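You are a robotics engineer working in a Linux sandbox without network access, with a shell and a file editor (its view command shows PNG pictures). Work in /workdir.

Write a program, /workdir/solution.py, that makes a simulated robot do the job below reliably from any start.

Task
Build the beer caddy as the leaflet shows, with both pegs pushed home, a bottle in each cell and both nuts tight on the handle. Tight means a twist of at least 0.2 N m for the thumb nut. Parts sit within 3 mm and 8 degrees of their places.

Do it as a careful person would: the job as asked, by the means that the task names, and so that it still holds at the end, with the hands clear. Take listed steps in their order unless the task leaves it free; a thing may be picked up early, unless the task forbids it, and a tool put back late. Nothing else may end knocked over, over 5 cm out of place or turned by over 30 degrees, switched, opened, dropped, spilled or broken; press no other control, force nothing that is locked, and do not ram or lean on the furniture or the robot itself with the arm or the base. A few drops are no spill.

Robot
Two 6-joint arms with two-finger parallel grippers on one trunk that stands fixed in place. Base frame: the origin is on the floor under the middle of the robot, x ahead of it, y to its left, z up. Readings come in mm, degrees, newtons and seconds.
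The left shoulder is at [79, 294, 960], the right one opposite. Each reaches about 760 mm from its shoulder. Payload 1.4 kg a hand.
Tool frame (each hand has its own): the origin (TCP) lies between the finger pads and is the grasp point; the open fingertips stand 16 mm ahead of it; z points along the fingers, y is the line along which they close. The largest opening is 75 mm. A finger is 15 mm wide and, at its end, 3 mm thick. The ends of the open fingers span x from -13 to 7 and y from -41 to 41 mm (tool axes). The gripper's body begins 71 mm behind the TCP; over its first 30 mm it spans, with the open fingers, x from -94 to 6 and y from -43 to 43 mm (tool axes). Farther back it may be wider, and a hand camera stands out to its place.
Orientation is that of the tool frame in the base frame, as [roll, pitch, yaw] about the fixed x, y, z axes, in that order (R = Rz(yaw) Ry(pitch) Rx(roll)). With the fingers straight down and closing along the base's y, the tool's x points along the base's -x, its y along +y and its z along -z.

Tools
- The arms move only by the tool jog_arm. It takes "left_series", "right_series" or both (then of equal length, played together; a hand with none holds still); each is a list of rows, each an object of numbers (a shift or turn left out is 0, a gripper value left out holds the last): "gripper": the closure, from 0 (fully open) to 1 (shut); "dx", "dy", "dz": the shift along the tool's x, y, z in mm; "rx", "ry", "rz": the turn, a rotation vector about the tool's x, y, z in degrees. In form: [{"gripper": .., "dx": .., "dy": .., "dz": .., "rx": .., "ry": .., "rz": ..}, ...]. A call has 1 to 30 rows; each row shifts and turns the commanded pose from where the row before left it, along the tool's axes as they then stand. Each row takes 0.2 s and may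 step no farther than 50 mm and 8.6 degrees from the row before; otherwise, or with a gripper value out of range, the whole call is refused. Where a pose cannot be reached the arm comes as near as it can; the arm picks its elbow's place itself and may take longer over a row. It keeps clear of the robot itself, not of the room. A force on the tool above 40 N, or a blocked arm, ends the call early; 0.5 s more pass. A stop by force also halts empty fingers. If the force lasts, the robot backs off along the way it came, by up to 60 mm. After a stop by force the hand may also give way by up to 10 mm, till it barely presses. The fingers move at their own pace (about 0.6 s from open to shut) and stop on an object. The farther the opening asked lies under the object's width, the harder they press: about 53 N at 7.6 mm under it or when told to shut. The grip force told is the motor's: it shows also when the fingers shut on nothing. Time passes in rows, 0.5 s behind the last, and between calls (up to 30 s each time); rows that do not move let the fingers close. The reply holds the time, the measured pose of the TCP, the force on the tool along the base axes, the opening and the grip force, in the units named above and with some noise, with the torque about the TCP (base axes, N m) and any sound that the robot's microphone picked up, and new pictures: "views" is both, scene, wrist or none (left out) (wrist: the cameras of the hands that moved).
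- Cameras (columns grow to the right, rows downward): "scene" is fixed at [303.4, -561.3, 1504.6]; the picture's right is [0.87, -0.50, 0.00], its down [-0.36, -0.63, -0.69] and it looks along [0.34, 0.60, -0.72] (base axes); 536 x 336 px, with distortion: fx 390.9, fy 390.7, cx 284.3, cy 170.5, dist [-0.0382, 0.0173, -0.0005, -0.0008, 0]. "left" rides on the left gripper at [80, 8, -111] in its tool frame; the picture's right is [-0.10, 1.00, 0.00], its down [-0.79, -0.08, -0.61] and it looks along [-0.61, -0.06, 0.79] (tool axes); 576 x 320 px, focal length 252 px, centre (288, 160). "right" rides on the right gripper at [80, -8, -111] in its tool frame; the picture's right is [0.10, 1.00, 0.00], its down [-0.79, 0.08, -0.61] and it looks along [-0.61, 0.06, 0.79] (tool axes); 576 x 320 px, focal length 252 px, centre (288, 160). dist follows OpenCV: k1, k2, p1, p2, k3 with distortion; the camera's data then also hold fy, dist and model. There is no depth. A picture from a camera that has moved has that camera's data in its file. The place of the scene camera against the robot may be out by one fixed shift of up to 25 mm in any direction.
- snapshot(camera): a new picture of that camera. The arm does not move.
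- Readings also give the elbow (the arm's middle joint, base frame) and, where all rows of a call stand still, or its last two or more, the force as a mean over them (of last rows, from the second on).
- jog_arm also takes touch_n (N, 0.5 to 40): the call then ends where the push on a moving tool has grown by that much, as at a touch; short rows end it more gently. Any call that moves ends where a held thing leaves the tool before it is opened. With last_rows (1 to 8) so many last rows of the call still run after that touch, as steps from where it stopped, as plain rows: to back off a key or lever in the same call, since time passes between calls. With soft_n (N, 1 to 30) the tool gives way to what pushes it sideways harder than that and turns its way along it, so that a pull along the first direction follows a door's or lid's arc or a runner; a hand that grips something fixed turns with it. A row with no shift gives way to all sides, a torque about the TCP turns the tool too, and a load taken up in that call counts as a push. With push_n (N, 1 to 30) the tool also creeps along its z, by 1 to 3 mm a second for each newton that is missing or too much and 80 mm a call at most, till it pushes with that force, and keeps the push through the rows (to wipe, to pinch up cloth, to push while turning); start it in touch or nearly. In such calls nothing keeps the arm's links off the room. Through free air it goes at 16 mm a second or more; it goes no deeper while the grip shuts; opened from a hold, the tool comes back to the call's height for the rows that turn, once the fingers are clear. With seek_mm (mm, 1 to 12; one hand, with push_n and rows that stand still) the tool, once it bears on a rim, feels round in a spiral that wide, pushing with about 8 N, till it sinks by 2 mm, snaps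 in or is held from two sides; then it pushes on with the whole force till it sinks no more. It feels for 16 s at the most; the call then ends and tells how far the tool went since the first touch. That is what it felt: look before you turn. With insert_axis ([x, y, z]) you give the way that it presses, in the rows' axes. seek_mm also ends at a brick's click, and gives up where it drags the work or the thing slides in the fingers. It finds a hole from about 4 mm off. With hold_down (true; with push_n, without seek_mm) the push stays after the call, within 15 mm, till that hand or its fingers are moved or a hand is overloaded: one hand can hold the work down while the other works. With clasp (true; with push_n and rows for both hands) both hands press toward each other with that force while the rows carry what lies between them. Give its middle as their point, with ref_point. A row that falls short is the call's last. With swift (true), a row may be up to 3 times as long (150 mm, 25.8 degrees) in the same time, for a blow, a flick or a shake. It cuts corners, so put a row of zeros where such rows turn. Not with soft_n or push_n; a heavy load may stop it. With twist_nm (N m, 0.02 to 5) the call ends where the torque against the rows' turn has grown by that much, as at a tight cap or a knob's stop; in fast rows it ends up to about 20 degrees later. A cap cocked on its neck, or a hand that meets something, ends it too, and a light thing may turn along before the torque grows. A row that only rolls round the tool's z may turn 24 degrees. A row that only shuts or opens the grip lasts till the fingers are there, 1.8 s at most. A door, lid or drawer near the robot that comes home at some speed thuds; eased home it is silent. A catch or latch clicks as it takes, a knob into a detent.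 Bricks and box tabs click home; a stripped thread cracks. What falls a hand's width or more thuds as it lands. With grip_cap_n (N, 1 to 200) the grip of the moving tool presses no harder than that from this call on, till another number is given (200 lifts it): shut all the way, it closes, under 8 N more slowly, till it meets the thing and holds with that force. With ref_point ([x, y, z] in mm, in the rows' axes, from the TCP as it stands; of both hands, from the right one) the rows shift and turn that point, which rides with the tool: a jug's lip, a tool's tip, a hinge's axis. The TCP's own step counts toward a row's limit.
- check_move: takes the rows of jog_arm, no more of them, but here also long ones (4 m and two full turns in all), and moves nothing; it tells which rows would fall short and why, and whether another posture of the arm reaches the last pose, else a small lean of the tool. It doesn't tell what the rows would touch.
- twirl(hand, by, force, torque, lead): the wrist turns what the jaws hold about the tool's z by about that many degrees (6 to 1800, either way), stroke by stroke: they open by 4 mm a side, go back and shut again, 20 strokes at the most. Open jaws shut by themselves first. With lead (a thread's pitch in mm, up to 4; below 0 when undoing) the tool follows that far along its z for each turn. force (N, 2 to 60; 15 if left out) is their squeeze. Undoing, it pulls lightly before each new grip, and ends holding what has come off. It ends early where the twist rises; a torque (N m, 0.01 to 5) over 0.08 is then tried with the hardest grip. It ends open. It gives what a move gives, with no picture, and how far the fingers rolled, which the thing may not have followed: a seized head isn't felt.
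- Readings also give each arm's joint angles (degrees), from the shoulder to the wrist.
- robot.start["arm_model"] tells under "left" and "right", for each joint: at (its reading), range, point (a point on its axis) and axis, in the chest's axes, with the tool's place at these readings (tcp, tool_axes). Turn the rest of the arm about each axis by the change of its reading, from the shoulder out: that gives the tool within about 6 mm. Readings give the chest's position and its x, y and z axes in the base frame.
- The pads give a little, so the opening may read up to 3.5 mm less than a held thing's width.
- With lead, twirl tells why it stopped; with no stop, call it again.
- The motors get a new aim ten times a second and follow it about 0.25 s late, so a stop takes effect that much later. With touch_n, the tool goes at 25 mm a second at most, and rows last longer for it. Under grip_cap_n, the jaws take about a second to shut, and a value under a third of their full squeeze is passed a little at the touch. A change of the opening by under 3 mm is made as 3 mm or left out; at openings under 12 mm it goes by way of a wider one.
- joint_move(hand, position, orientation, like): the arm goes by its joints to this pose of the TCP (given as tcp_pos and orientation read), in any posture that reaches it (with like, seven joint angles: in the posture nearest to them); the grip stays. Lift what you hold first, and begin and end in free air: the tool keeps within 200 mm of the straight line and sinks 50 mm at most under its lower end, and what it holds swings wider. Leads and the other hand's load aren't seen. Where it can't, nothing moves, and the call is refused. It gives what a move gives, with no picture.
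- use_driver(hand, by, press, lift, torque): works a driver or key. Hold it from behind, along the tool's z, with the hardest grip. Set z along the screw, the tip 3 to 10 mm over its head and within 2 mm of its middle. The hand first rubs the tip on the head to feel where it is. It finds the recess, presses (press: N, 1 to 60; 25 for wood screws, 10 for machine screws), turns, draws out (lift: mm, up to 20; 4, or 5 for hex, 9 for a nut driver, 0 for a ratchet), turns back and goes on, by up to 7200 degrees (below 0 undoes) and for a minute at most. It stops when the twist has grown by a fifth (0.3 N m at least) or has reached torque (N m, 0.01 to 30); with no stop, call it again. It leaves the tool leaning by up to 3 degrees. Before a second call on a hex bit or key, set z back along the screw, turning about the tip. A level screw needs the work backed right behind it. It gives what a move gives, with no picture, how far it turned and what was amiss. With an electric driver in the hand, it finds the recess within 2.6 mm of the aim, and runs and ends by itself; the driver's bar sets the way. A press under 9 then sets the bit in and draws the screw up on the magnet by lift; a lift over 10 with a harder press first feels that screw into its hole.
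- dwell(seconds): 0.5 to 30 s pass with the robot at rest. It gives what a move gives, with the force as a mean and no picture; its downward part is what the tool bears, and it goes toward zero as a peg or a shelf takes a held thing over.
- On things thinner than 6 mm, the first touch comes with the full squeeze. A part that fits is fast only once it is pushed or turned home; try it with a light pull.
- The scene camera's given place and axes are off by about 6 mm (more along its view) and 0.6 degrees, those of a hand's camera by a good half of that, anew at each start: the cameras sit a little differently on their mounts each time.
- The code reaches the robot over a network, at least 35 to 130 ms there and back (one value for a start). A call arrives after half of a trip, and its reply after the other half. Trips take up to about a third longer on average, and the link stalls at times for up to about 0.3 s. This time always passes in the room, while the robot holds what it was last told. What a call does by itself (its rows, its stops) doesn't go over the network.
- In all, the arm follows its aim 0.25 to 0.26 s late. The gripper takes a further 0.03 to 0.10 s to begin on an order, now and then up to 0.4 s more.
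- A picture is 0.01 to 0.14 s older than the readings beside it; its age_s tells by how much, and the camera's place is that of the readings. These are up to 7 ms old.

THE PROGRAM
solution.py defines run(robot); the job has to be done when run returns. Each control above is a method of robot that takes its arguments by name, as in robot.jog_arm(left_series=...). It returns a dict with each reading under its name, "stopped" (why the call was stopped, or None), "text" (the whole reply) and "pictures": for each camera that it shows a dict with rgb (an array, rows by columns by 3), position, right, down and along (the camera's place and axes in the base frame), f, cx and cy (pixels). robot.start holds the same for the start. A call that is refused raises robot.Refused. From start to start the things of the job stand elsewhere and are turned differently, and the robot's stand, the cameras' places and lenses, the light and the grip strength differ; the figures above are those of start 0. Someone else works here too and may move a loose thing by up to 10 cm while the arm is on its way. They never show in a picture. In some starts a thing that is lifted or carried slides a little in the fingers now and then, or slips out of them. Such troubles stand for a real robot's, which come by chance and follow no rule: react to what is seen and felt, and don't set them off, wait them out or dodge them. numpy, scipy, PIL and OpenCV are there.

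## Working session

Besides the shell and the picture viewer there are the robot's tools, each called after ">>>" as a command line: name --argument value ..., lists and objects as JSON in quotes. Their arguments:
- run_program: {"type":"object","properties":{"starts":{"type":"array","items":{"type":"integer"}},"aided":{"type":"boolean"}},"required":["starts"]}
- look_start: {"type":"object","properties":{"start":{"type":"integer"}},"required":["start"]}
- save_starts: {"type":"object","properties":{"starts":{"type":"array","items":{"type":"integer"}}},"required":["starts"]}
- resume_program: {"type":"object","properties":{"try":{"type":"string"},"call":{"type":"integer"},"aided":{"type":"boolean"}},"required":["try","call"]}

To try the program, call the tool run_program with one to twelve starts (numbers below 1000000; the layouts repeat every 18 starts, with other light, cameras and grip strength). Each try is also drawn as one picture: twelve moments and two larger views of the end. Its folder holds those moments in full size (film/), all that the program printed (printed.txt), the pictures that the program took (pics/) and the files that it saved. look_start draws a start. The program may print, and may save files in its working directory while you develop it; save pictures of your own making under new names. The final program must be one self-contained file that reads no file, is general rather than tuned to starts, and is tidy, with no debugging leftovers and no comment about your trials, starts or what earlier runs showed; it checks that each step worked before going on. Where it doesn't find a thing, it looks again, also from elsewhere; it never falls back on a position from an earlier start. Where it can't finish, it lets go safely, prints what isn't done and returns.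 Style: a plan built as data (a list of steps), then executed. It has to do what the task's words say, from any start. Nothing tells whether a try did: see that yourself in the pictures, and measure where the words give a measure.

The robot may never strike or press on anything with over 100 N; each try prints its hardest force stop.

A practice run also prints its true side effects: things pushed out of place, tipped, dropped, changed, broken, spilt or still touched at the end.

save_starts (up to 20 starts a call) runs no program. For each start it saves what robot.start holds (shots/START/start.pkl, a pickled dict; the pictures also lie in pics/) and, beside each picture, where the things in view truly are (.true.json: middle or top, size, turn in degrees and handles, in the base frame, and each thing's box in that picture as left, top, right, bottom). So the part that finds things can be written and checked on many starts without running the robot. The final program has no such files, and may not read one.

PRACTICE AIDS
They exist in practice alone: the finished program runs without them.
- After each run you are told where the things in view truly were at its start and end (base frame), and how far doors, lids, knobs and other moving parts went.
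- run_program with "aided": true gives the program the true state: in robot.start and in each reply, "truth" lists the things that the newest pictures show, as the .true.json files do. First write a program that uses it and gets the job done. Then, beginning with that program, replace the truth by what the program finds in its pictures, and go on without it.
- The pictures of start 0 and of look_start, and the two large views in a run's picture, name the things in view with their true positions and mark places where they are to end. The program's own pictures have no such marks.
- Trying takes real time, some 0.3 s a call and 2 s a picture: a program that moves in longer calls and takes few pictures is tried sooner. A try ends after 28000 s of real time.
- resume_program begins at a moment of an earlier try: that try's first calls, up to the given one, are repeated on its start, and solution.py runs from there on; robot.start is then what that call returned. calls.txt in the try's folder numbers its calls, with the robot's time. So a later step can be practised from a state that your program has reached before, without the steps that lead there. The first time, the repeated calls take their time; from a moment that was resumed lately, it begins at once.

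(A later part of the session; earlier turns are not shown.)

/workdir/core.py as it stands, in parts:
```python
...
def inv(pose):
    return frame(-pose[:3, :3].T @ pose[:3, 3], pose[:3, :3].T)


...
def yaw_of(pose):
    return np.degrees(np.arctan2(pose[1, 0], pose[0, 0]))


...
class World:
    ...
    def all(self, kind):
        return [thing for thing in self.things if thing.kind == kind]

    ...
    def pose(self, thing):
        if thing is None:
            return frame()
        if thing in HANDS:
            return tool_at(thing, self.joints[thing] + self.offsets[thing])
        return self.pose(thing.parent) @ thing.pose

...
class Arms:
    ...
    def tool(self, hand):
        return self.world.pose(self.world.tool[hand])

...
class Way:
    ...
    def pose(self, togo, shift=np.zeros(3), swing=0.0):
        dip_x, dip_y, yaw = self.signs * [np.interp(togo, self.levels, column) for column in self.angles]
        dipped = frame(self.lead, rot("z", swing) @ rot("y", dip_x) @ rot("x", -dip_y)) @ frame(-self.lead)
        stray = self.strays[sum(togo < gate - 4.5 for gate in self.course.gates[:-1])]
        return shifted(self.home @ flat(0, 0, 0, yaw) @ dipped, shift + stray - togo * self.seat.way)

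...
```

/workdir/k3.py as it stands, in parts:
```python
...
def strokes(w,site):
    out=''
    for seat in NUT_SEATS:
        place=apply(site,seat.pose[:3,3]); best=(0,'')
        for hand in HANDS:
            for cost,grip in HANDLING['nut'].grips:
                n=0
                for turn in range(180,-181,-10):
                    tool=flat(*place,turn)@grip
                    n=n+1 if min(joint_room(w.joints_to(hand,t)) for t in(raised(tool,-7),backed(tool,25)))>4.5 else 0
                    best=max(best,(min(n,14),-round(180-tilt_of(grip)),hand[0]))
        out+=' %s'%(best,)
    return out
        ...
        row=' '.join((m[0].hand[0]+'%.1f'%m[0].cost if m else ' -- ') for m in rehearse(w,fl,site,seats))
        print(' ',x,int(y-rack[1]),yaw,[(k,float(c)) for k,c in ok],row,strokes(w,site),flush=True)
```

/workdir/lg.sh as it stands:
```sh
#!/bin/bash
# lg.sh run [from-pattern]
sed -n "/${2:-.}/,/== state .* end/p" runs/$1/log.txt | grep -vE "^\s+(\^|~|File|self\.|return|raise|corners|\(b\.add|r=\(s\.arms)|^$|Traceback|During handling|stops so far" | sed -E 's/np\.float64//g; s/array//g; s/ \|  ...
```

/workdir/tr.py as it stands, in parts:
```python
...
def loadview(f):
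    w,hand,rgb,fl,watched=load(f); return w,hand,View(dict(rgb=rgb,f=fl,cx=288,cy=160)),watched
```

```bash
cd /workdir && sed -i "s/best=(0,'')/best=(0,0,'')/; s/\[(k,float(c)) for k,c in ok\]/' '.join('%d:%.1f'%o for o in ok)/; s/out+=' %s'%(best,)/out+=' %d,%d%s'%best/" k3.py; export OMP_NUM_THREADS=1; (timeout 560 python k3.py "[13,7]" > k2a.out 2>&1 &) ; timeout 560 python k3.py "[1,2]" > k2b.out 2>&1; sleep 8; cat k2a.out k2b.out
```

```text
13 (np.float64(362.0), np.float64(220.0))
  390 -305 61 1:1.0 1:2.1 l1.6 l1.3  --  l2.9 r1.4  --  r1.1 r0.8 l0.7 r0.7 r0.9 r1.0 r1.2  14,-5r 14,-35r
  410 -215 61 1:1.7 1:1.2 l1.4 l1.3  --  l2.2 r1.7 l2.1 r1.1 r0.8 l0.7 r0.7 r0.9 r1.1 l1.1  14,-25r 14,-35l
  410 -275 61 1:1.1 1:1.7 l1.5 l1.3  --  l2.5 r1.5  --  r1.1 r0.8 l0.7 r0.7 r0.9 r1.0 l1.3  14,-15r 13,-35r
  430 -230 61 1:1.5 1:1.1 l1.5 l1.3  --  l2.3 r2.0 l2.8 r1.1 r0.8 l0.7 r0.7 r0.9 r1.1 l1.2  14,-25r 14,-43l
  450 -200 68 1:1.8 1:1.0 l1.5 l1.3  --  l2.3 r2.3 l2.6 r1.2 r0.8 l0.7 r0.7 r1.0 r1.1 l1.2  14,-35r 14,-43l
  490 -305 75 1:1.1 1:1.4 l1.8 l1.6  --   --  r1.6  --  r1.3 r1.0 l0.7 r0.7 r1.2 r1.2 r1.4  14,-35r 11,-43r
  490 -230 82 1:1.0 1:1.0 l1.7 l1.5  --  l3.1 r2.4  --  l1.5 r1.1 l0.6 r0.7 r1.3 r1.3 l1.3  13,-35r 13,-43l
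  490 -305 82 1:1.0 1:1.6 l2.0 l1.6  --   --  r1.5  --  r1.4 r1.1 l0.6 r0.8 r1.3 r1.1 r1.4  14,-43r 12,-43r
  510 -230 82 1:1.0 1:1.0 l1.8 l1.5  --   --  r2.4  --   --  r1.3 l0.6 r0.8 r2.0 r1.3 l1.4  13,-43r 12,-43l
  510 -290 82 1:1.0 1:1.0 l2.0 l1.6  --   --  r2.0  --   --  r1.1 l0.7 r0.8 r1.4 r1.2 r1.5  13,-35r 10,-43r
  530 -275 82 1:1.1 1:1.0 l1.9 l1.6  --   --  r2.1  --   --  r1.3 l0.7 r0.8  --  r1.3 l1.5  13,-43r 9,-43l
  530 -215 82 1:1.1 1:1.0 l1.8 l1.5  --   --  r2.6  --   --   --  l0.6 r0.8  --  r1.4 l1.4  12,-43r 12,-43l
  550 -230 82 1:1.6 1:1.0 l1.8 l1.6  --   --  r2.9  --   --   --  l0.7 r0.8  --  r1.4 l1.5  12,-43r 10,-43l
  490 -260 89 1:1.0 1:1.0 l1.9 l1.5  --   --  r1.8  --   --  r1.2 l0.6 r0.8 r1.5 r1.2 l1.3  14,-43r 13,-43l
  490 -290 89 1:1.0 1:1.0 l2.0 l1.6  --   --  r1.5  --  r1.7 r1.2 l0.6 r0.8 r1.4 r1.2 r1.4  14,-43r 12,-43r
  510 -215 89 1:1.0 1:1.0 l1.8 l1.5  --  l3.3 r2.1  --  l1.6 r1.8 l0.6 r0.8  --  r1.3 l1.3  13,-43r 13,-43l
  530 -230 89 1:1.0 1:1.0 l1.9 l1.5  --   --  r2.1  --   --   --  l0.6 r0.8  --  r1.4 l1.4  12,-43r 11,-43l
  470 -305 96 1:1.0 1:1.0 l2.2 l1.6  --   --  r1.4  --  r1.5 r1.2 l0.6 r0.8 r1.9 r1.1 r1.3  14,-35r 14,-43r
  490 -200 96 1:1.6 1:1.0 l1.8 l1.4  --  l2.8 r1.9  --  l1.1 r1.6 l0.5 r0.8 l1.4 r1.3 l1.2  13,-43r 14,-43l
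  510 -215 96 1:1.0 1:1.0 l1.9 l1.5  --  l3.2 r1.9  --  l1.3  --  l0.5 r0.8  --  r1.4 l1.3  12,-43r 13,-43l
  530 -215 96 1:1.0 1:1.0 l2.0 l1.5  --   --  r1.9  --   --   --  l0.5 r0.8  --  r1.5 l1.3  11,-43r 12,-43l
  390 -290 124 1:1.1 6:1.2  --  l2.2  --  l2.7 r1.2 l2.5 l0.7 l1.2 l0.6 r0.9 l0.9 r1.1 r1.1  14,-25r 14,-25r
7 (np.float64(312.0), np.float64(370.0))
  390 -290 54 6:1.9 1:1.8 l1.3 l1.4 l3.1 l2.2 l2.1 l1.9 l1.2 r0.7 l0.8 r0.6 r0.9 l1.1 l1.1  14,-25l 14,-25l
  490 -320 75 1:1.1 1:1.0 l1.5 l1.4  --  l2.4 l2.2  --  l1.3 r1.4 l0.7 r0.7 r1.4 r1.3 l1.3  12,-35r 13,-43l
  490 -305 75 1:1.2 1:1.0 l1.5 l1.3  --  l2.3 l2.2  --  l1.3  --  l0.7 r0.7 r1.8 l1.3 l1.3  12,-43r 13,-35l
  490 -275 75 1:1.6 1:1.0 l1.4 l1.3  --  l2.3 l2.2 l2.4 l1.3  --  l0.7 r1.0  --  l1.3 l1.2  13,-43l 14,-43l
  430 -290 82 1:1.1 1:1.0 l1.4 l1.4  --  l2.8 l2.2 l1.9 l1.1 r1.1 l0.6 r0.7 r1.2 l1.2 l1.1  14,-43l 14,-25l
  450 -275 82 1:1.1 1:1.0 l1.4 l1.4  --  l2.8 l2.2 l2.0 l1.1 l1.4 l0.7 r0.7 r1.5 l1.2 l1.1  14,-35l 14,-35l
  490 -305 82 1:1.0 1:1.0 l1.5 l1.4  --  l2.9 l2.2 l3.1 l1.2  --  l0.6 r0.8  --  r1.3 l1.2  12,-43r 13,-35l
  510 -215 82 1:1.7 1:1.0 l1.4 l1.3  --  l2.2 l2.2 l2.3 l1.3  --  l0.7 l1.0  --  l1.3 l1.2  14,-43l 13,-35l
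  430 -335 89 1:1.0 1:1.0 l1.6 l1.4  --  l2.7 r2.2 l2.0 l1.0 r1.1 l0.6 r0.7 l1.2 r1.2 l1.1  14,-35r 14,-25l
  450 -275 89 1:1.0 1:1.0 l1.5 l1.4  --  l2.8 l2.3 l1.9 l1.1 l1.3 l0.6 r0.7 l1.4 l1.2 l1.1  14,-43l 14,-25l
  490 -230 89 1:1.1 1:1.0 l1.4 l1.4  --  l2.8 l2.2 l2.1 l1.2 l1.5 l0.7 l1.1  --  l1.3 l1.1  13,-35l 14,-35l
  490 -245 89 1:1.0 1:1.0 l1.5 l1.4  --  l2.8 l2.2 l2.1 l1.2 l1.5 l0.6 l1.1 l2.2 l1.3 l1.1  13,-35l 14,-35l
  530 -230 89 1:1.1 1:1.0 l1.5 l1.4  --  l2.8 l2.2  --  l1.3  --  l0.7 l1.0  --  l1.4 l1.3  12,-43l 13,-35l
  550 -200 89 1:1.8 1:1.6 l1.5 l1.4  --  l2.5 l2.2  --  l1.5  --  l0.7 l1.0  --  l1.4 l1.3  11,-43l 13,-43l
  550 -245 89 1:1.1 1:1.1 l1.6 l1.4  --  l3.1 l2.3  --  l1.7  --  l0.7 l1.1  --  l1.5 l1.3  10,-43l 13,-43l
  490 -260 96 1:1.0 1:1.4 l1.6 l1.4  --  l2.8 l2.3 l2.2 l1.1 l1.4 l0.6 r1.0 l1.3 l1.3 l1.2  13,-43l 14,-35l
  510 -230 96 1:1.0 1:1.1 l1.5 l1.4  --  l2.8 l2.2 l2.4 l1.2 l1.6 l0.6 l1.1 l1.6 l1.3 l1.2  12,-43l 14,-35l
  530 -200 96 1:1.6 3:1.3 l1.5 l1.4  --  l2.8 l2.2 l3.0 l1.2  --  l0.6 l1.1  --  l1.3 l1.2  12,-43l 14,-43l
  470 -260 103 1:1.0 1:1.0 l1.6 l1.5  --  l2.7 l2.4 l1.9 l0.9 l1.2 l0.5 r0.9 l1.1 l1.3 l1.1  13,-43l 14,-25l
  470 -215 103 1:1.0 1:1.1 l1.5 l1.4  --  l2.7 l2.4 l1.9 l1.0 l1.2 l0.6 l1.2 l1.2 l1.2 l1.1  14,-43l 14,-25l
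  510 -230 103 1:1.0 3:1.7 l1.6 l1.4  --  l2.8 l2.4 l2.4 l1.1 l1.4 l0.6 l1.2 l1.3 l1.4 l1.2  12,-43l 14,-35l
  510 -245 103 1:1.0 2:1.7 l1.7 l1.4  --  l2.8 l2.5 l2.7 l1.1 l1.4 l0.6 l1.2 l1.3 l1.4 l1.1  12,-43l 14,-35l
1 (np.float64(462.0), np.float64(320.0))
  430 -320 61 1:1.7 1:1.1 l1.6 l1.5  --  l2.3 r2.0 l2.4 r1.1 r0.8 l0.7 r0.7 r1.0 r1.2 l1.2  14,-25r 14,-43l
  430 -335 61 1:1.4 1:1.1 l1.6 l1.5  --  l2.3 r2.0 l3.5 r1.1 r0.8 l0.7 r0.7 r0.9 r1.1 l1.2  14,-25r 14,-43l
  430 -335 68 1:1.1 1:1.6 l1.6 l1.6  --  l2.9 r1.9 l3.1 r1.1 r0.8 l0.7 r0.7 r1.0 r1.2 l1.2  14,-25r 14,-43l
  430 -320 68 1:1.1 1:1.0 l1.6 l1.6  --  l2.5 r2.1 l2.4 r1.1 r0.8 l0.7 r0.7 r1.0 r1.1 l1.2  14,-25r 14,-43l
  450 -275 68 1:1.6 1:1.0 l1.6 l1.5  --  l2.3 r2.5 l2.2 r1.2 r0.9 l0.7 r0.7 r1.1 r1.2 l1.2  14,-43r 14,-35l
  450 -290 68 1:1.3 1:1.0 l1.6 l1.5  --  l2.3 r2.3 l2.3 r1.2 r0.9 l0.7 r0.7 r1.1 r1.1 l1.2  14,-35r 14,-43l
  470 -290 68 1:1.4 1:1.7 l1.6 l1.5  --  l2.4 r2.4  --  r1.4 r1.0 l0.7 r0.7 r1.1 r1.2 l1.3  14,-35r 14,-43l
  550 -290 89 1:1.0 1:1.0 l1.7 l1.6  --   --   --   --   --   --  l0.6 r1.0  --  r1.5 l1.4  9,-43r 11,-43l
  570 -245 89 1:1.2 1:1.1 l1.7 l1.6  --   --   --   --   --   --  l0.6 l1.2  --  l1.7 l1.4  7,-43l 11,-43l
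  570 -260 89 1:1.1 1:1.1 l1.7 l1.6  --   --   --   --   --   --  l0.6 l1.3  --  r1.7 l1.4  7,-43r 11,-43l
  570 -215 89 1:1.3 1:1.3 l1.6 l1.6  --   --   --   --   --   --  l0.7 l1.1  --  l1.6 l1.4  8,-43l 12,-43l
  570 -275 89 1:1.1 1:1.1 l1.7 l1.6  --   --   --   --   --   --  l0.6 r1.4  --  r1.6 l1.5  7,-43r 11,-43l
  570 -200 89 1:2.0 1:1.6 l1.6 l1.6  --   --   --   --   --   --  l0.7 l1.1  --  l1.5 l1.4  8,-43l 12,-43l
  570 -290 89 1:1.1 1:1.1 l1.8 l1.6  --   --   --   --   --   --  l0.7 r1.4  --  r1.5 l1.5  8,-43r 10,-43l
  570 -230 89 1:1.2 1:1.2 l1.7 l1.6  --   --   --   --   --   --  l0.6 l1.1  --  l1.6 l1.4  7,-43l 12,-43l
  430 -260 117 1:1.0 1:1.1 l1.9 l1.8 l2.4 l2.7 r1.6 l1.9 l0.8 l1.1 l0.5 r0.8 l0.9 l1.3 l1.1  13,-43r 14,-15l
  430 -290 117 1:1.0 1:1.2 l2.1 l1.9 l2.5 l2.6 r1.5 l1.9 l0.8 l1.1 l0.5 r0.8 l0.9 r1.3 l1.1  14,-43r 14,-25l
  430 -275 117 1:1.0 1:1.1 l2.0 l1.8 l2.4 l2.6 r1.6 l1.9 l0.8 l1.1 l0.5 r0.8 l0.9 r1.3 l1.1  14,-43r 14,-25l
  430 -230 117 1:1.1 1:1.2 l1.8 l1.8 l2.4 l2.7 r1.8 l1.8 l0.8 l1.1 l0.5 r0.8 l0.9 l1.3 l1.1  14,-43l 14,-15l
  430 -245 117 1:1.0 1:1.1 l1.8 l1.8 l2.4 l2.7 r1.7 l1.8 l0.8 l1.1 l0.5 r0.8 l0.9 l1.3 l1.1  14,-43l 14,-15l
  450 -275 117 1:1.0 1:1.8 l2.0 l1.8  --  l2.7 r1.6 l2.0 l0.8 l1.1 l0.5 r0.8 l1.0 r1.4 l1.2  12,-35r 14,-25l
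  450 -290 117 1:1.0 1:1.5 l2.1 l1.8  --  l2.7 r1.6 l2.2 l0.8 l1.1 l0.5 r0.9 l1.0 r1.3 l1.1  13,-43r 14,-35l
2 (np.float64(412.0), np.float64(220.0))
  390 -275 61 1:1.2 1:1.7 l1.6 l1.4  --  l2.9 r1.5 l3.0 r1.1 r0.8 l0.7 r0.7 r0.9 r1.0 l1.2  14,-15r 13,-35r
  390 -305 61 1:1.0 1:1.5 l1.6 l1.4  --  l2.9 r1.4  --  r1.1 r0.8 l0.7 r0.7 r0.9 r1.0 r1.2  14,-5r 14,-35r
  410 -275 61 1:1.1 1:1.2 l1.6 l1.4  --  l2.5 r1.5  --  r1.1 r0.8 l0.7 r0.7 r0.9 r1.0 l1.3  14,-15r 13,-35r
  410 -290 61 1:1.1 1:1.2 l1.6 l1.4  --  l2.8 r1.5  --  r1.1 r0.8 l0.7 r0.7 r0.9 r1.0 r1.3  14,-15r 14,-43r
  390 -290 68 1:1.1 1:1.1 l1.6 l1.5  --  l2.8 r1.3 l3.2 r1.1 r0.8 l0.6 r0.7 r0.9 r1.0 r1.2  14,-15r 14,-43r
  410 -275 68 1:1.0 1:1.0 l1.6 l1.5  --  l2.9 r1.4  --  r1.1 r0.8 l0.6 r0.7 r0.9 r1.1 l1.2  14,-15r 14,-43l
  470 -200 68 1:1.3 1:1.0 l1.5 l1.4  --  l2.4 r2.2  --  r1.3 r1.0 l0.7 r0.7 r1.1 r1.2 l1.3  14,-35r 14,-43l
  530 -290 82 1:1.1 1:1.0 l1.9 l1.6  --   --  r1.9  --   --  r1.2 l0.7 r0.8  --  r1.3 r1.5  13,-35r 9,-43r
  530 -245 82 1:1.1 1:1.0 l1.8 l1.5  --   --  r2.1  --   --  r1.6 l0.6 r0.8  --  r1.3 l1.5  12,-35r 11,-43l
  530 -275 82 1:1.1 1:1.0 l1.9 l1.6  --   --  r2.0  --   --  r1.3 l0.7 r0.8  --  r1.3 l1.5  13,-43r 9,-43l
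  530 -200 82 1:1.7 6:1.3 l1.7 l1.4  --   --   --   --   --   --  l0.6 r0.8  --  r1.4 l1.4  11,-43r 12,-43l
  550 -215 82 1:1.6 1:1.0 l1.8 l1.5  --   --   --   --   --   --  l0.7 r0.9  --  r1.5 l1.5  11,-43r 10,-43l
  490 -290 89 1:1.0 1:1.6 l2.0 l1.6  --   --  r1.5  --  r1.7 r1.2 l0.6 r0.8 r1.4 r1.2 r1.4  14,-43r 12,-43r
  530 -305 89 1:1.0 1:1.1 l2.1 l1.7  --   --  r1.6  --   --  r1.3 l0.7 r0.8  --  r1.3 r1.4  13,-43r 10,-43r
  530 -245 89 1:1.0 1:1.0 l1.9 l1.6  --   --  r1.9  --   --   --  l0.6 r0.8  --  r1.4 l1.4  12,-43r 11,-43l
  530 -290 89 1:1.0 1:1.0 l2.0 l1.6  --   --  r1.7  --   --  r1.4 l0.7 r0.8  --  r1.3 r1.5  13,-43r 9,-43r
  530 -230 89 1:1.0 1:1.0 l1.9 l1.5  --   --  r2.0  --   --   --  l0.6 r0.8  --  r1.4 l1.4  12,-43r 11,-43l
  550 -230 89 1:1.0 1:1.0 l1.9 l1.6  --   --  r2.1  --   --   --  l0.6 r0.8  --  r1.5 l1.5  10,-43r 10,-43l
  570 -230 89 1:1.1 1:1.0 l1.9 l1.6  --   --   --   --   --   --  l0.7 r0.9  --  r1.5 l1.5  10,-43r 8,-43l
  390 -245 117 1:1.3 1:1.8  --  l1.7 l2.3 l2.3 r1.3 l2.0 l0.7 l1.1 l0.6 r0.9 l0.9 r1.1 l1.1  14,-35r 14,-25l
  390 -275 124 1:1.2 6:1.1  --  l2.1 l2.5 l2.6 r1.2 l2.5 l0.7 l1.2 l0.6 r0.9 l0.9 r1.2 r1.1  14,-25r 14,-25r
  390 -230 124 1:1.8 6:1.1  --  l1.8 l2.2 l2.2 r1.3 l1.9 l0.7 l1.1 l0.6 r0.9 l0.8 r1.1 l1.1  14,-35r 14,-25l
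```

```bash
cd /workdir && W=150 ./lg.sh 040_start35 "== state 211" | grep -v "look " | head -70 | cut -c1-170; echo; W=150 ./lg.sh 040_start22 "== state 228" | grep -v "look " | tail -42 | cut -c1-170 | head -34
```

```text
== state 211 t=460.3 step 4 True
 sits end board [ 0.85 72.23 0.89 49.84] [-0.2 0.11 0.39] [ 0.01 0.03 -0.13]
 move 214 right rows 8 err [3.4 1.5 1.6] [-0.4 -0.3 0.5] F [ 0.4 -0.6 0.5] w 29.5
TROUBLE 5 NoWay('there is no place to which the peg can be moved') lock>add>fetch>park
== state 215 t=465.9 trouble 5
recover peg
 sits end board [ 0.85 72.24 0.83 76.67] [-0.27 0.29 0.41] [-0.05 0.11 -0.1 ]
TROUBLE 5 NoWay('there is no place to which the peg can be moved') lock>add>fetch>park
== state 221 t=475.2 trouble 5
recover peg
 sits end board [ 0.84 72.24 0.93 84.07] [-0.11 0.24 0.37] [ 0.06 0.07 -0.07]
[225 475s] grasp ('right', 'peg', ([399., -79., 749.]), (9.0))
[225 475s] rest left
[235 497s] set_down (([ 466., -227., 749.]), 84)
 move 240 right rows 4 err [3.3 0.7 3.5] [ 0.1 -0.8 0. ] F [ 0.4 0.6 -0.3] w 6.5
 move 241 right rows 5 err [2.6 1. 3.4] [ 0.1 -0.6 0.2] F [-0.7 -0.5 2.8] w 6.5
[245 527s] grasp ('right', 'peg', ([ 472., -230., 749.]), (4.7))
[254 545s] fit ('right', 'peg')
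 before watch togo 58.1 off [0. 1.7 0.4] turn [ 0.5 -0.1 0.3] sd [1.54 1.81 2.8 1.74 1.22 0.46]
 after watch togo 61.6 off [ 0. -1.3 0.7] turn [ 0. -0.3 0.2] sd [0.22 0.23 0.23 0.3 0.31 0.27]
 lead_in [1 1 1] left togo 39.6 off [ 0. 1.5 -1.1] turn [ 0.3 -0.1 -0. ] sd [0.73 0.39 1.06 0.98 0.72 0.3 ]
 press 272 rows 4 goal 35.6 f 0.5 -> togo 38.9 off [ 0. 1.3 -0.6] turn [ 0.4 -0.1 -0.2] F [ 2.5 -1.3 -0.4]
 press 273 rows 22 goal 36.9 f 1.3 -> togo 30.9 off [0. 0.8 1.5] turn [-0.1 -0.8 0.6] F [ 0.7 0. -2.7]
 press 275 rows 5 goal 23.1 f 0.5 -> togo 20.7 off [ 0. -0.9 1.3] turn [-0.2 -0.5 0.4] F [ 1.9 1.1 -0.4]
 press 276 rows 5 goal 14.0 f 0.5 -> togo 17.2 off [ 0. -1.3 1.5] turn [-0.1 0.1 -0.2] F [ 2.6 0.3 -1. ]
 press 277 rows 4 goal 13.2 f 0.5 -> togo 16.9 off [ 0. -1.1 1.4] turn [-0.2 0.1 -0.3] F [ 2. -0.1 -0.6]
 press 278 rows 22 goal 14.9 f 1.3 -> togo 15.0 off [0. 0.4 1.4] turn [-0.3 -0.1 0.1] F [ 2.9 -0.3 -0.7]
 press 280 rows 22 goal 13.1 f 1.6 -> togo 12.8 off [0. 1.5 1.2] turn [ 0.1 -0.1 0.1] F [ 1.2 -0.9 -1.7]
 press 282 rows 22 goal 11.3 f 1.9 -> togo 8.9 off [0. 2. 1.5] turn [ 0.1 -0.7 0.4] F [ 1.8 -0.1 -0.9]
 press 284 rows 22 goal 9.3 f 2.2 -> togo 2.5 off [0. 1.6 1.5] turn [ 0.2 -1.3 0.6] F [ 2.9 0.3 -1.6]
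 press 286 rows 4 goal -1.5 f 0.5 -> togo 3.3 off [ 0. -1.1 1.3] turn [-0.4 -0.3 -0.2] F [ 2.8 -2.1 -0.2]
 press 287 rows 22 goal 1.3 f 1.3 -> togo 3.2 off [0. 0.6 0.6] turn [-0.1 -0.2 0.2] F [ 0.8 -2.4 0.8]
 press 289 rows 22 goal 1.5 f 1.6 -> togo 2.8 off [0. 1.2 1.1] turn [ 0.4 -0.2 -0.1] F [ 3.2 -1.2 -0.6]
 press 291 rows 22 goal 1.9 f 1.9 -> togo 1.0 off [0. 0.6 1.4] turn [ 0.3 -0.2 0.1] F [ 4. -0.5 -2.3]
 press 293 rows 22 goal 1.5 f 2.2 -> togo -1.5 off [0. 1.6 1.4] turn [ 0.1 -0.5 0.5] F [ 1.9 -1.3 -1.1]
 press 295 rows 22 goal 1.6 f 2.5 -> togo -4.4 off [-0. 1.5 1.8] turn [-0.3 -0.6 0.5] F [ 3.1 1.1 -2.4]
TROUBLE 5 NoWay("the right hand can't bring the peg to its place as it holds it") lock>add>fit>back_out>best_way
== state 297 t=655.4 trouble 5
recover None
TROUBLE in recover NoWay("the right hand can't bring the peg to its place as it holds it") recover>back_out>best_way
recover peg
TROUBLE in recover NoWay("the right hand can't bring the peg to its place as it holds it") recover>back_out>best_way
recover peg
TROUBLE in recover NoWay("the right hand can't bring the peg to its place as it holds it") recover>back_out>best_way
recover None
TROUBLE in recover NoWay("the right hand can't bring the peg to its place as it holds it") recover>back_out>best_way
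recover peg
TROUBLE in recover NoWay("the right hand can't bring the peg to its place as it holds it") recover>back_out>best_way
== state 297 t=655.4 step 5 False
recover None
TROUBLE in recover NoWay("the right hand can't bring the peg to its place as it holds it") recover>back_out>best_way
[297 655s] rest left
 move 298 left rows 20 err [-3.1 1.3 -1.3] [-0.2 0.8 0.1] F [1.1 0.1 0.8] w 29.5
recover None
TROUBLE in recover NoWay("the right hand can't bring the peg to its place as it holds it") recover>back_out>best_way
[299 661s] rest right
== state 299 t=661.4 end

 move 288 right rows 23 err [3.5 3. 3.8] [ 0.7 -1. 0.1] F [-1. -0.3 0.3] w 36.2
[297 615s] fit ('right', 'peg')
 move 298 right rows 25 err [-4.9 -2.6 -0.2] [-0.6 0.7 0.2] F [-2.4 -1.3 1.2] w 16.9
 before watch togo 56.0 off [-0. 6.3 1.6] turn [ 0.9 -0.4 0.3] sd [1.79 1.9 3.04 1.73 1.49 0.48]
 after watch togo 59.1 off [ 0. 3.9 -1.8] turn [0.3 8.6 0. ] sd [0.68 0.34 1.7 1.82 1.6 0.44]
 move 309 right rows 8 err [1.2 0.2 0.5] [-1.4 -1.2 -0.4] F [ 1.7 0.4 -1. ] w 16.9
 move 311 right rows 4 err [1.6 1.6 0.8] [-0.8 -1.1 -0.3] F [ 2. 0.8 -1.1] w 16.9
 move 313 right rows 2 err [ 0.3 -2.2 -3.1] [-0.8 -0.4 -0.7] F [ 1.4 -0.2 -0.7] w 16.9
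 move 315 right rows 2 err [-0.7 -1.9 -3. ] [-0.8 -0.2 -0.5] F [-1.6 -0.2 0.8] w 16.9
 lead_in [1 1 1] left togo 41.1 off [ 0. 1.2 -3.6] turn [ 0.3 0.7 -0.5] sd [0.82 0.47 1.62 1.34 1.18 0.44]
 press 316 rows 4 goal 37.1 f 0.5 -> togo 36.0 off [ 0. -0.4 -2.3] turn [ 0.2 0.3 -0.5] F [ 1.5 -0.8 -0.1]
 press 317 rows 5 goal 28.0 f 0.5 -> togo 26.6 off [ 0. -0.3 -1.7] turn [-0. 0.4 -0.3] F [ 2.4 0.4 -0.2]
 press 318 rows 7 goal 14.0 f 0.5 -> togo 20.6 off [ 0. -1.1 -1.3] turn [-0. 1. -1.] F [ 3.9 -2. 0.4]
 press 319 rows 22 goal 18.6 f 1.3 -> togo 20.1 off [ 0. 0. -2.4] turn [ 0. 0.8 -0.3] F [-1.1 -0.4 1.6]
 press 321 rows 22 goal 18.6 f 1.6 -> togo 19.2 off [ 0. 1.4 -1.4] turn [ 0.4 0.8 -0.3] F [ 2.1 -0.6 -1.4]
 press 323 rows 22 goal 18.1 f 1.9 -> togo 18.1 off [ 0. -0.9 -0.8] turn [ 0.1 0.6 -0.6] F [ 3.2 -0.7 -1.2]
 press 325 rows 22 goal 17.4 f 2.2 -> togo 15.0 off [ 0. 0.8 -1.2] turn [ 0.8 0.4 -0.7] F [ 3.4 0.4 -1.1]
 press 327 rows 22 goal 17.6 f 2.5 -> togo 16.1 off [ 0. 2.7 -3.7] turn [ 0.8 1. -0.2] F [ 1.4 -0.9 -0.8]
TROUBLE 5 NoWay("the right hand can't bring the peg to its place as it holds it") lock>add>fit>back_out>best_way
== state 329 t=705.2 trouble 5
recover peg
TROUBLE in recover NoWay("the right hand can't bring the peg to its place as it holds it") recover>back_out>best_way
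recover peg
TROUBLE in recover NoWay("the right hand can't bring the peg to its place as it holds it") recover>back_out>best_way
recover None
TROUBLE in recover NoWay("the right hand can't bring the peg to its place as it holds it") recover>back_out>best_way
recover peg
TROUBLE in recover NoWay("the right hand can't bring the peg to its place as it holds it") recover>back_out>best_way
recover peg
TROUBLE in recover NoWay("the right hand can't bring the peg to its place as it holds it") recover>back_out>best_way
recover None
TROUBLE in recover NoWay("the right hand can't bring the peg to its place as it holds it") recover>back_out>best_way
recover peg
TROUBLE in recover NoWay("the right hand can't bring the peg to its place as it holds it") recover>back_out>best_way
```

```bash
cd /workdir && grep -E "^TROUBLE|STOP|^== state" runs/040_start20/log.txt | tail -14 | cut -c1-220; W=190 ./lg.sh 040_start20 "== state 394" | head -12; grep -B12 "== state 394" runs/040_start20/log.txt | cut -c1-200; grep -E "^TROUBLE|STOP" runs/040_start31/log.txt runs/040_start25/log.txt runs/040_start29/log.txt | cut -c1-220
```

```text
== state 275 t=557.9 step 4 True
TROUBLE 5 Changed('the peg is not where it was') lock>add>fetch>park>take>grasp>confirm
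== state 299 t=608.6 trouble 5
TROUBLE 5 Changed('the peg is not seen at its place') lock>sits
== state 394 t=806.8 trouble 5
TROUBLE in recover NoWay("the arm would meet the robot's body") recover>withdraw>follow>follow>send>send
TROUBLE in recover NoWay("the arm would meet the robot's body") recover>withdraw>follow>follow>send>send
TROUBLE in recover NoWay("the arm would meet the robot's body") recover>withdraw>follow>follow>send>send
TROUBLE in recover NoWay("the arm would meet the robot's body") recover>withdraw>follow>follow>send>send
TROUBLE in recover NoWay("the arm would meet the robot's body") recover>withdraw>follow>follow>send>send
TROUBLE in recover NoWay("the arm would meet the robot's body") recover>withdraw>follow>follow>send>send
== state 418 t=823.8 step 5 False
TROUBLE in recover NoWay("the arm would meet the robot's body") recover>withdraw>follow>follow>send>send
== state 428 t=835.2 end
== state 394 t=806.8 trouble 5
recover peg
 look 395 left 0.1s end bo:0.51/109 peg:0.30/30
 NOTE 396 right hand out of reach, approached as far as the arm can row 1 (row 1: the arm would meet the robot's body; short by 12.0 mm and 0.0 degrees)
TROUBLE in recover NoWay("the arm would meet the robot's body") recover>withdraw>follow>follow>send>send
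recover None
 look 399 left 0.1s end bo:0.51/110 peg:0.37/27
 NOTE 400 right hand out of reach, approached as far as the arm can row 1 (row 1: the arm would meet the robot's body; short by 13.0 mm and 1.0 degrees)
TROUBLE in recover NoWay("the arm would meet the robot's body") recover>withdraw>follow>follow>send>send
recover peg
 look 403 left 0.1s end bo:0.52/111 peg:0.38/27 bottle:0.59/13
 NOTE 404 right hand out of reach, approached as far as the arm can row 1 (row 1: the arm would meet the robot's body; short by 13.0 mm and 1.0 degrees)
   look 377 left 5.2s slat:0.01/10 slat:0.01/28 forked:0.00/14 end bo:0.10/89 end bo:0.12/78 floor:0.13/82 peg:0.17/31 bottle:0.22/55 nut:0.04/4 bottle:0.53/6 | missing
   look 379 right 0.2s peg:0.47/32 | missing
   sits peg [ 0.17 30.55  0.47 31.67] [ 4.32  0.19 -0.36] [10.73  0.7   0.52]
      move 380 left rows 5 err [-2.2  1.9 -2.5] [0.1 0.3 0.2] F [ 0.5 -0.1 -1.4] w 50.2
   look 381 left 0.2s end bo:0.55/106 peg:0.37/31 bottle:0.56/12 | missing
   NOTE 382 right hand out of reach, approached as far as the arm can row 1 (row 1: the arm would meet the robot's body; short by 3.0 mm and 0.0 degrees)
   NOTE 385 right hand out of reach, approached as far as the arm can row 1 (row 1: the arm would meet the robot's body; short by 6.0 mm and 0.0 degrees)
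   NOTE 388 right hand out of reach, approached as far as the arm can row 1 (row 1: the arm would meet the robot's body; short by 6.0 mm and 0.0 degrees)
   NOTE 391 right hand out of reach, approached as far as the arm can row 1 (row 1: the arm would meet the robot's body; short by 7.0 mm and 0.0 degrees)
   look 394 right 0.1s slat r:0.60/17 peg:0.45/32 | missing
   sits peg [ 0.37 31.07  0.45 31.87] [ 4.04  0.08 -0.29] [10.23  1.    0.65]
TROUBLE 5 Changed('the peg is not seen at its place') lock>sits
== state 394 t=806.8 trouble 5
runs/040_start31/log.txt:TROUBLE 5 Changed('the other peg is no longer home') lock
runs/040_start31/log.txt:TROUBLE 5 NoWay('joint 4 at its end (1 is at the shoulder)') lock>add>fit>line_up>lead_to>line>follow>follow>send>send
runs/040_start31/log.txt:TROUBLE 5 NoWay("the right hand can't bring the peg to its place as it holds it") lock>add>fit>best_way
runs/040_start31/log.txt:TROUBLE in recover Changed('the caddy is not where it was') recover>free_hands>park>set_down>look>look
runs/040_start31/log.txt:TROUBLE 5 Changed('the caddy is not where it was') lock>add>add>sits>look>look
runs/040_start31/log.txt:TROUBLE 5 Changed('the caddy is not where it was') lock>add>add>sits>look>look
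runs/040_start31/log.txt:TROUBLE 5 Changed('the caddy is not where it was') lock>add>add>sits>look>look
runs/040_start31/log.txt:TROUBLE 5 Changed('the caddy is not where it was') lock>add>add>sits>look>look
runs/040_start25/log.txt:TROUBLE 3 Changed('the peg is not where it was') add>fetch>park>take>grasp>confirm
runs/040_start25/log.txt:TROUBLE 5 Changed('the other peg is no longer home') lock
runs/040_start25/log.txt:TROUBLE 5 Changed('the other peg is no longer home') lock
runs/040_start25/log.txt:TROUBLE 5 Changed('the other peg is no longer home') lock
runs/040_start25/log.txt:TROUBLE 5 NoWay('joint 4 at its end (1 is at the shoulder)') lock>add>fit>line_up>lead_to>line>follow>follow>send>send
runs/040_start25/log.txt:TROUBLE 5 NoWay("the right hand can't bring the peg to its place as it holds it") lock>add>fit>best_way
runs/040_start25/log.txt:TROUBLE in recover NoWay("the right hand can't bring the peg to its place as it holds it") recover>back_out>best_way
runs/040_start25/log.txt:TROUBLE in recover NoWay("the right hand can't bring the peg to its place as it holds it") recover>back_out>best_way
runs/040_start25/log.txt:TROUBLE in recover NoWay("the right hand can't bring the peg to its place as it holds it") recover>back_out>best_way
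runs/040_start25/log.txt:TROUBLE in recover NoWay("the right hand can't bring the peg to its place as it holds it") recover>back_out>best_way
runs/040_start29/log.txt:TROUBLE 4 Changed('the nut is not where it was') turn_round>move_caddy>slide_to>park>take>grasp>confirm
runs/040_start29/log.txt:TROUBLE 5 NoWay("the right hand can't bring the peg to its place as it holds it") lock>add>fit>best_way
runs/040_start29/log.txt:TROUBLE 5 Changed('the other peg is no longer home') lock
runs/040_start29/log.txt:TROUBLE 5 Changed('the peg does not go into its place') lock>add>fit
runs/040_start29/log.txt:TROUBLE 5 Changed('the peg is not seen at its place') lock>sits
runs/040_start29/log.txt:TROUBLE 5 Changed('the peg is not seen at its place') lock>sits
runs/040_start29/log.txt:TROUBLE 5 Changed('the peg is not seen at its place') lock>sits
runs/040_start29/log.txt:TROUBLE 5 Changed('the other peg is no longer home') lock
runs/040_start29/log.txt:TROUBLE 5 NoWay('joint 4 at its end (1 is at the shoulder)') lock>add>fetch>take>grasp>line>follow>follow>send>send
```

```bash
cd /workdir && W=170 ./lg.sh 040_start31 "grasp ('right', 'end board', array(\[415" | head -90 | cut -c1-190; cat lg.sh
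```

```text
[342 757s] grasp ('right', 'end board', ([415., 44., 744.]), (1.4))
[342 757s] rest left
 look 344 left 0.2s peg:0.60/5 peg:0.26/12
 look 346 right 0.2s slat:0.40/10 end bo:0.59/51
 look 348 right 0.1s slat:0.33/10 end bo:0.61/84
 move 352 right rows 32 err [-2.2 1.8 -0.2] [-0.2 -0.1 1.8] F [0.6 0.3 0. ] w 11.4
 move 355 right rows 6 err [-1.9 -2.1 -2.4] [-0.3 0.4 -0.1] F [ 2.3 1.3 -0.4] w 29.6
 look 356 right 0.2s slat:0.42/11
TROUBLE 5 Changed('the other peg is no longer home') lock
== state 356 t=783.2 trouble 5
recover peg
 look 357 left 0.2s peg:0.38/12
 look 358 right 0.1s slat:0.48/11
 look 359 left 0.1s peg:0.38/12
 look 360 right 0.1s slat:0.40/11
 sits peg [0 0 0 0] [-5.83 -0.12 -0.44] [-0.18 -0. 0.01]
 look 362 left 0.2s peg:0.62/29
 look 364 right 0.2s peg:0.67/29
 sits peg [ 0.62 28.89 0.67 28.59] [-6.5 0.22 -0.64] [-10.68 -1.8 -0.88]
 look 367 left 0.2s slat:0.55/22 peg:0.68/19
 look 369 right 0.1s peg:0.53/40
 sits peg [ 0.68 19.26 0.53 40.47] [-6.38 0.67 -0.55] [-4.43 -0.97 -0.24]
 look 370 left 0.1s slat:0.55/23 peg:0.49/13 end bo:0.75/65
 look 371 right 0.1s peg:0.50/41 end bo:0.89/50
 sits end board [ 0.75 64.8 0.89 50.21] [ 0.07 -0.09 0.18] [-0. 0. -0.06]
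[371 819s] grasp ('right', 'peg', ([405., -48., 753.]), (3.6))
[371 819s] rest left
 look 373 left 0.2s peg:0.41/12
 look 375 right 0.2s peg:0.37/21 bottle:0.55/61
 look 377 right 0.1s peg:0.46/28 bottle:0.59/48
 look 380 right 0.1s peg:0.59/27 bottle:0.52/27
[380 837s] fit ('right', 'peg')
 move 381 right rows 21 err [ 2.6 -4.3 -1.1] [ 0. 0.1 -0.8] F [ 1.1 -0.8 1. ] w 17.1
 before watch togo 62.8 off [ 0. 0.2 -0.6] turn [ 0.2 -0.3 -0.6] sd [1.39 1.52 2.88 1.8 1.54 0.38]
 look 382 right 0.6s peg:0.68/24 nut:0.55/22
 look 384 left 0.2s peg:0.08/13
 look 386 left 0.2s peg:0.08/17
 look 388 left 0.3s end bo:0.17/16 bottle:0.54/63 bottle:0.55/28 nut:0.16/4
 look 390 left 0.2s peg:0.06/5
 after watch togo 4.8 off [ 0. -0.3 -9.2] turn [0.4 0.6 1.6] sd [0.35 0.36 2.01 1.7 1.47 0.3 ]
 move 391 right rows 9 err [-5.9 3.5 -8.1] [-0.9 1.1 0.7] F [-4. 1.8 -2.1] w 17.1
 look 392 left 0.5s divide:0.34/7 peg:0.66/5 bottle:0.58/97
 NOTE 393 right hand out of reach, approached as far as the arm can row 8 (row 8: joint 4 at its end (1 is at the shoulder); short by 6.0 mm and 0.0 degrees)
TROUBLE 5 NoWay('joint 4 at its end (1 is at the shoulder)') lock>add>fit>line_up>lead_to>line>follow>follow>send>send
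== state 395 t=880.3 trouble 5
recover peg
 look 396 left 0.3s 
 move 397 right rows 6 err [ 7.8 -6.9 -19.5] [-2.2 -2.6 0.5] F [ 0.2 -0.3 -5.1] w 17.1
 look 398 right 2.8s end bo:0.20/76 floor:0.01/40 peg:0.67/22 divide:0.48/30 notche:0.03/14 nut:0.32/19
[398 883s] rest right
[398 883s] fit ('right', 'peg')
TROUBLE 5 NoWay("the right hand can't bring the peg to its place as it holds it") lock>add>fit>best_way
== state 398 t=882.8 trouble 5
recover None
 look 399 left 3.5s end bo:0.11/56 end bo:0.03/52 floor:0.05/76 peg:0.23/12 bottle:0.60/95
[399 883s] rest left
 look 401 left 0.3s end bo:0.41/31 end bo:0.34/46 floor:0.41/26 peg:0.24/11
 move 402 right rows 14 err [ 10.4 -8.7 -18.5] [-3.5 -3. 0.7] F [ 2.5 0.6 -4.4] w 16.7
 look 403 right 3.9s end bo:0.15/55 floor:0.04/113 peg:0.19/49 bottle:0.55/51 bottle:0.55/22
[403 898s] rest right
[403 898s] set_down (([ 638., -123., 749.]), 76)
 move 404 right rows 27 err [-9.4 10.4 16.4] [3.4 0.5 2.4] F [-2.4 -0.4 1.8] w 17.1
 look 405 right 2.4s end bo:0.11/24 floor:0.05/76 peg:0.45/49 bottle:0.07/17 nut:0.03/30
 move 406 right rows 6 err [ 1.3 9.7 22.5] [ 3.3 -2.2 1.9] F [-0.7 0.2 2. ] w 17.1
 move 407 right rows 12 err [ 3.9 8.6 27.2] [ 4.1 -2.4 1.7] F [-4.3 -1.2 4.3] w 17.1
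 move 408 right rows 1 err [-1.1 3.3 3.7] [ 1.8 -0.5 0.7] F [ 0.1 -1.3 1.1] w 17.1
TROUBLE in recover Changed('the caddy is not where it was') recover>free_hands>park>set_down>look>look
recover peg
 look 412 left 4.4s end bo:0.26/35 end bo:0.08/47 floor:0.01/26 peg:0.00/12 bottle:0.14/19 | missing bottle nut
[412 920s] rest left
 move 413 right rows 15 err [ -2.5 -0.6 -14. ] [ 0.2 1.6 -0.3] F [-0.8 1.2 -0.1] w 36.1
 look 414 right 3.6s end bo:0.04/81 floor:0.03/48 peg:0.58/20 | missing bottle nut
[414 931s] rest right
 look 416 right 4.0s end bo:0.11/21 end bo:0.11/54 floor:0.04/66 bottle:0.11/6 peg:0.31/7 | missing bottle nut
TROUBLE 5 Changed('the caddy is not where it was') lock>add>add>sits>look>look
== state 417 t=941.4 trouble 5
recover peg
 look 418 left 3.3s end bo:0.25/35 end bo:0.07/48 floor:0.01/26 peg:0.00/12 | missing bottle nut
[418 941s] rest left
 look 419 right 2.7s end bo:0.16/20 end bo:0.12/54 floor:0.03/67 peg:0.36/8 | missing bottle nut
[419 941s] rest right
TROUBLE 5 Changed('the caddy is not where it was') lock>add>add>sits>look>look
== state 420 t=941.4 trouble 5
recover None
 look 421 left 2.2s end bo:0.30/59 end bo:0.02/44 floor:0.01/26 peg:0.00/14 | missing bottle nut
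[421 941s] rest left
 look 422 right 2.2s end bo:0.09/22 end bo:0.11/57 floor:0.04/66 peg:0.29/8 | missing bottle nut
[422 941s] rest right
TROUBLE 5 Changed('the caddy is not where it was') lock>add>add>sits>look>look
== state 423 t=941.4 trouble 5
#!/bin/bash
# lg.sh run [from-pattern]
sed -n "/${2:-.}/,/== state .* end/p" runs/$1/log.txt | grep -vE "^\s+(\^|~|File|self\.|return|raise|corners|\(b\.add|r=\(s\.arms)|^$|Traceback|During handling|stops so far" | sed -E 's/np\.float64//g; s/array//g; s/ \| missing$//; s/ +/ /g' | cut -c1-${W:-170}
```

```bash
cd /workdir && cat tr.py | head -60; cat > u30.py <<'EOF'
from tr import *
for n in (375,377,380,382,384,386,388,390,392):
    w,hand,view,watched=loadview(f'runs/040_start31/w{n:04d}.pkl')
    F=w.pose(w.all('floor')[0])
    print(n,hand,F[:3,3].round(1),round(yaw_of(F),1),[((inv(F)@w.pose(p))[:3,3].round(1),p.parent in w.tool.values()) for p in w.all('peg')], w.pose(w.tool['right'])[:3,3].round(1), w.joints['right'].round())
EOF
python u30.py
```

```text
from core import *
import json,glob,pickle
np.set_printoptions(precision=2,suppress=True,linewidth=200)
NAME={'caddy floor':'floor','locking peg':'peg','side slat':'slat','handle bar':'handle','stubby bottle':'bottle','thumb nut':'nut'}
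def truth(s):
    out={}
    for f in glob.glob(f'/workdir/shots/{s%18}/pics/*.true.json'):
        for t in json.load(open(f))['things']: out[(t['name'],tuple(t['centre']))]=t
    res=[]
    for t in out.values():
        n=NAME.get(t['name'],t['name']); c=np.array(t['centre'],float); z=t['foot_top_z'][0]
        res.append((n,flat(c[0],c[1],z if n!='peg' else 749,t['yaw'])))
        if n=='forked divider': res+=[('slat rack',flat(c[0]-52,c[1],740)),('board rack',flat(c[0]+131,c[1]+20,740))]
        if n=='notched divider': res.append(('divider stand',flat(c[0],c[1],740)))
    return res
def draw(w,hand,view,s=1.5,only=None):
    things,bodies=w.bodies(hand)
    E=Edges(view,w.pose(w.camera[hand]),bodies,[i for i,t in enumerate(things) if only is None or t in only])
    im=cv2.resize(view.rgb[:,:,::-1].copy(),None,fx=s,fy=s,interpolation=cv2.INTER_CUBIC)
    if len(E.pixel):
        E.measure(3); ch=np.arange(len(E.pixel)); wt=E.nearest(ch,ch*0.,0.9)[1]
        for p,x in zip(E.pixel,wt):
            cv2.circle(im,tuple(np.round(((p+0.5)*s-0.5)*8).astype(int)),7,(0,0,255) if x<0.3 else (0,255,0),-1,cv2.LINE_AA,3)
    return np.ascontiguousarray(im[::-1,::-1])
def sheet(ims,cols,out):
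    ims=list(ims)
    while len(ims)%cols: ims.append(ims[0]*0)
    cv2.imwrite(out,np.vstack([np.hstack(ims[j:j+cols]) for j in range(0,len(ims),cols)]))
def align(w,tr):
    A=frame()
    for lim in(70,70,40,20,10):
        pr=[]
        for t in w.things:
            P=A@w.pose(t); c=[(norm(T[:3,3]-P[:3,3]),i) for i,(n,T) in enumerate(tr) if n==t.kind]
            if c and min(c)[0]<lim: pr.append((w.pose(t)[:2,3],tr[min(c)[1]][1][:2,3]))
        if len(pr)<2: break
        a,b=np.array(pr).transpose(1,0,2); da,db=a-a.mean(0),b-b.mean(0)
        ang=np.degrees(np.arctan2((da[:,0]*db[:,1]-da[:,1]*db[:,0]).sum(),(da*db).sum()))
        A=flat(*b.mean(0),0,ang)@flat(*-a.mean(0),0)
    return A
def compare(w,tr):
    out=[];left=list(tr); A=align(w,tr); worst=0
    for t in w.things:
        P=A@w.pose(t); c=[(norm(T[:3,3]-P[:3,3]),i) for i,(n,T) in enumerate(left) if n==t.kind]
        if not c: out.append(f'EXTRA {t.kind} {P[:3,3].round()}'); continue
        d,i=min(c)
        if d>15: out.append(f'FALSE {t.kind} {P[:3,3].round()} d={d:.0f}')
        else: n,T=left.pop(i); worst=max(worst,d)
    return out+['worst %.1f'%worst,'MISSING '+' '.join(n for n,T in left if n not in('slat','end board','forked divider','board rack','notched divider'))]
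def plot(series,title='',size=(420,300),line=False):
    """series: list of (x,y[,colour])"""
    W,H=size; im=np.full((H,W,3),255,np.uint8); xs=np.concatenate([s[0] for s in series]); ys=np.concatenate([s[1] for s in series])
    x0,x1,y0,y1=xs.min(),xs.max()+1e-9,ys.min(),ys.max()+1e-9
    P=lambda x,y:(int(40+(x-x0)/(x1-x0)*(W-50)),int(H-20-(y-y0)/(y1-y0)*(H-45)))
    if x0<0<x1: cv2.line(im,P(0,y0),P(0,y1),(200,200,200))
    if y0<0<y1: cv2.line(im,P(x0,0),P(x1,0),(200,200,200))
    for k,s in enumerate(series):
        c=[(200,0,0),(0,0,220),(0,150,0),(0,0,0),(200,0,200),(0,160,200)][k%6]; pts=[P(x,y) for x,y in zip(s[0],s[1])]
        for p in pts: cv2.circle(im,p,2,c,-1)
        if line: cv2.polylines(im,[np.array(pts)],False,c)
375 right [346.5  20.5 740. ] 130.5 [(array([-90.4,   0.2,  13.4]), False), (array([83.5, -0.2, 14.1]), False)] [437.  -90.4 806.9] [13. 62. 63. 72. 64. 62.]
377 right [346.5  20.5 740. ] 130.5 [(array([-90.4,   0.2,  13.4]), False), (array([83.5, -0.2, 14.1]), False)] [430.5 -78.1 782.2] [14. 63. 65. 67. 64. 64.]
380 right [346.1  21.3 740. ] 130.2 [(array([-90.5,   0.6,  13.4]), True), (array([83.5, -0.2, 14.1]), False)] [422.2 -70.1 763.3] [16. 64. 70. 62. 63. 65.]
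382 right [345.8  21.3 740. ] 130.3 [(array([-146.8,    0.5,   13.3]), True), (array([83.5, -0.2, 14.1]), False)] [ 458.2 -113.1  768.5] [10. 72. 51. 77. 65. 59.]
384 left [384.2 -20.1 740.1] 128.2 [(array([-91. ,  -1.2,   6.7]), True), (array([83.4, -0.2, 14.1]), False)] [ 459.6 -113.   767. ] [10. 73. 50. 77. 65. 59.]
386 left [384.1 -20.2 740.2] 128.3 [(array([-90.3,  -1.1,   6.2]), True), (array([83.5, -0.2, 14.1]), False)] [ 459.  -112.5  766.4] [10. 73. 50. 77. 65. 59.]
388 left [384.  -20.3 740.2] 128.3 [(array([-89.5,  -1.1,   5.4]), True), (array([83.5, -0.2, 14.1]), False)] [ 458.5 -112.   765.6] [10. 73. 51. 76. 65. 59.]
390 left [383.9 -20.2 740.2] 128.2 [(array([-88.8,  -1. ,   5.1]), True), (array([83.5, -0.2, 14.1]), False)] [ 457.9 -111.4  765.4] [10. 73. 51. 76. 65. 59.]
392 left [384.  -20.3 740.2] 128.2 [(array([-123.1,    3.6,    6. ]), True), (array([83.5, -0.2, 14.1]), False)] [ 475.6 -141.5  766. ] [ 6. 80. 36. 86. 66. 56.]
```

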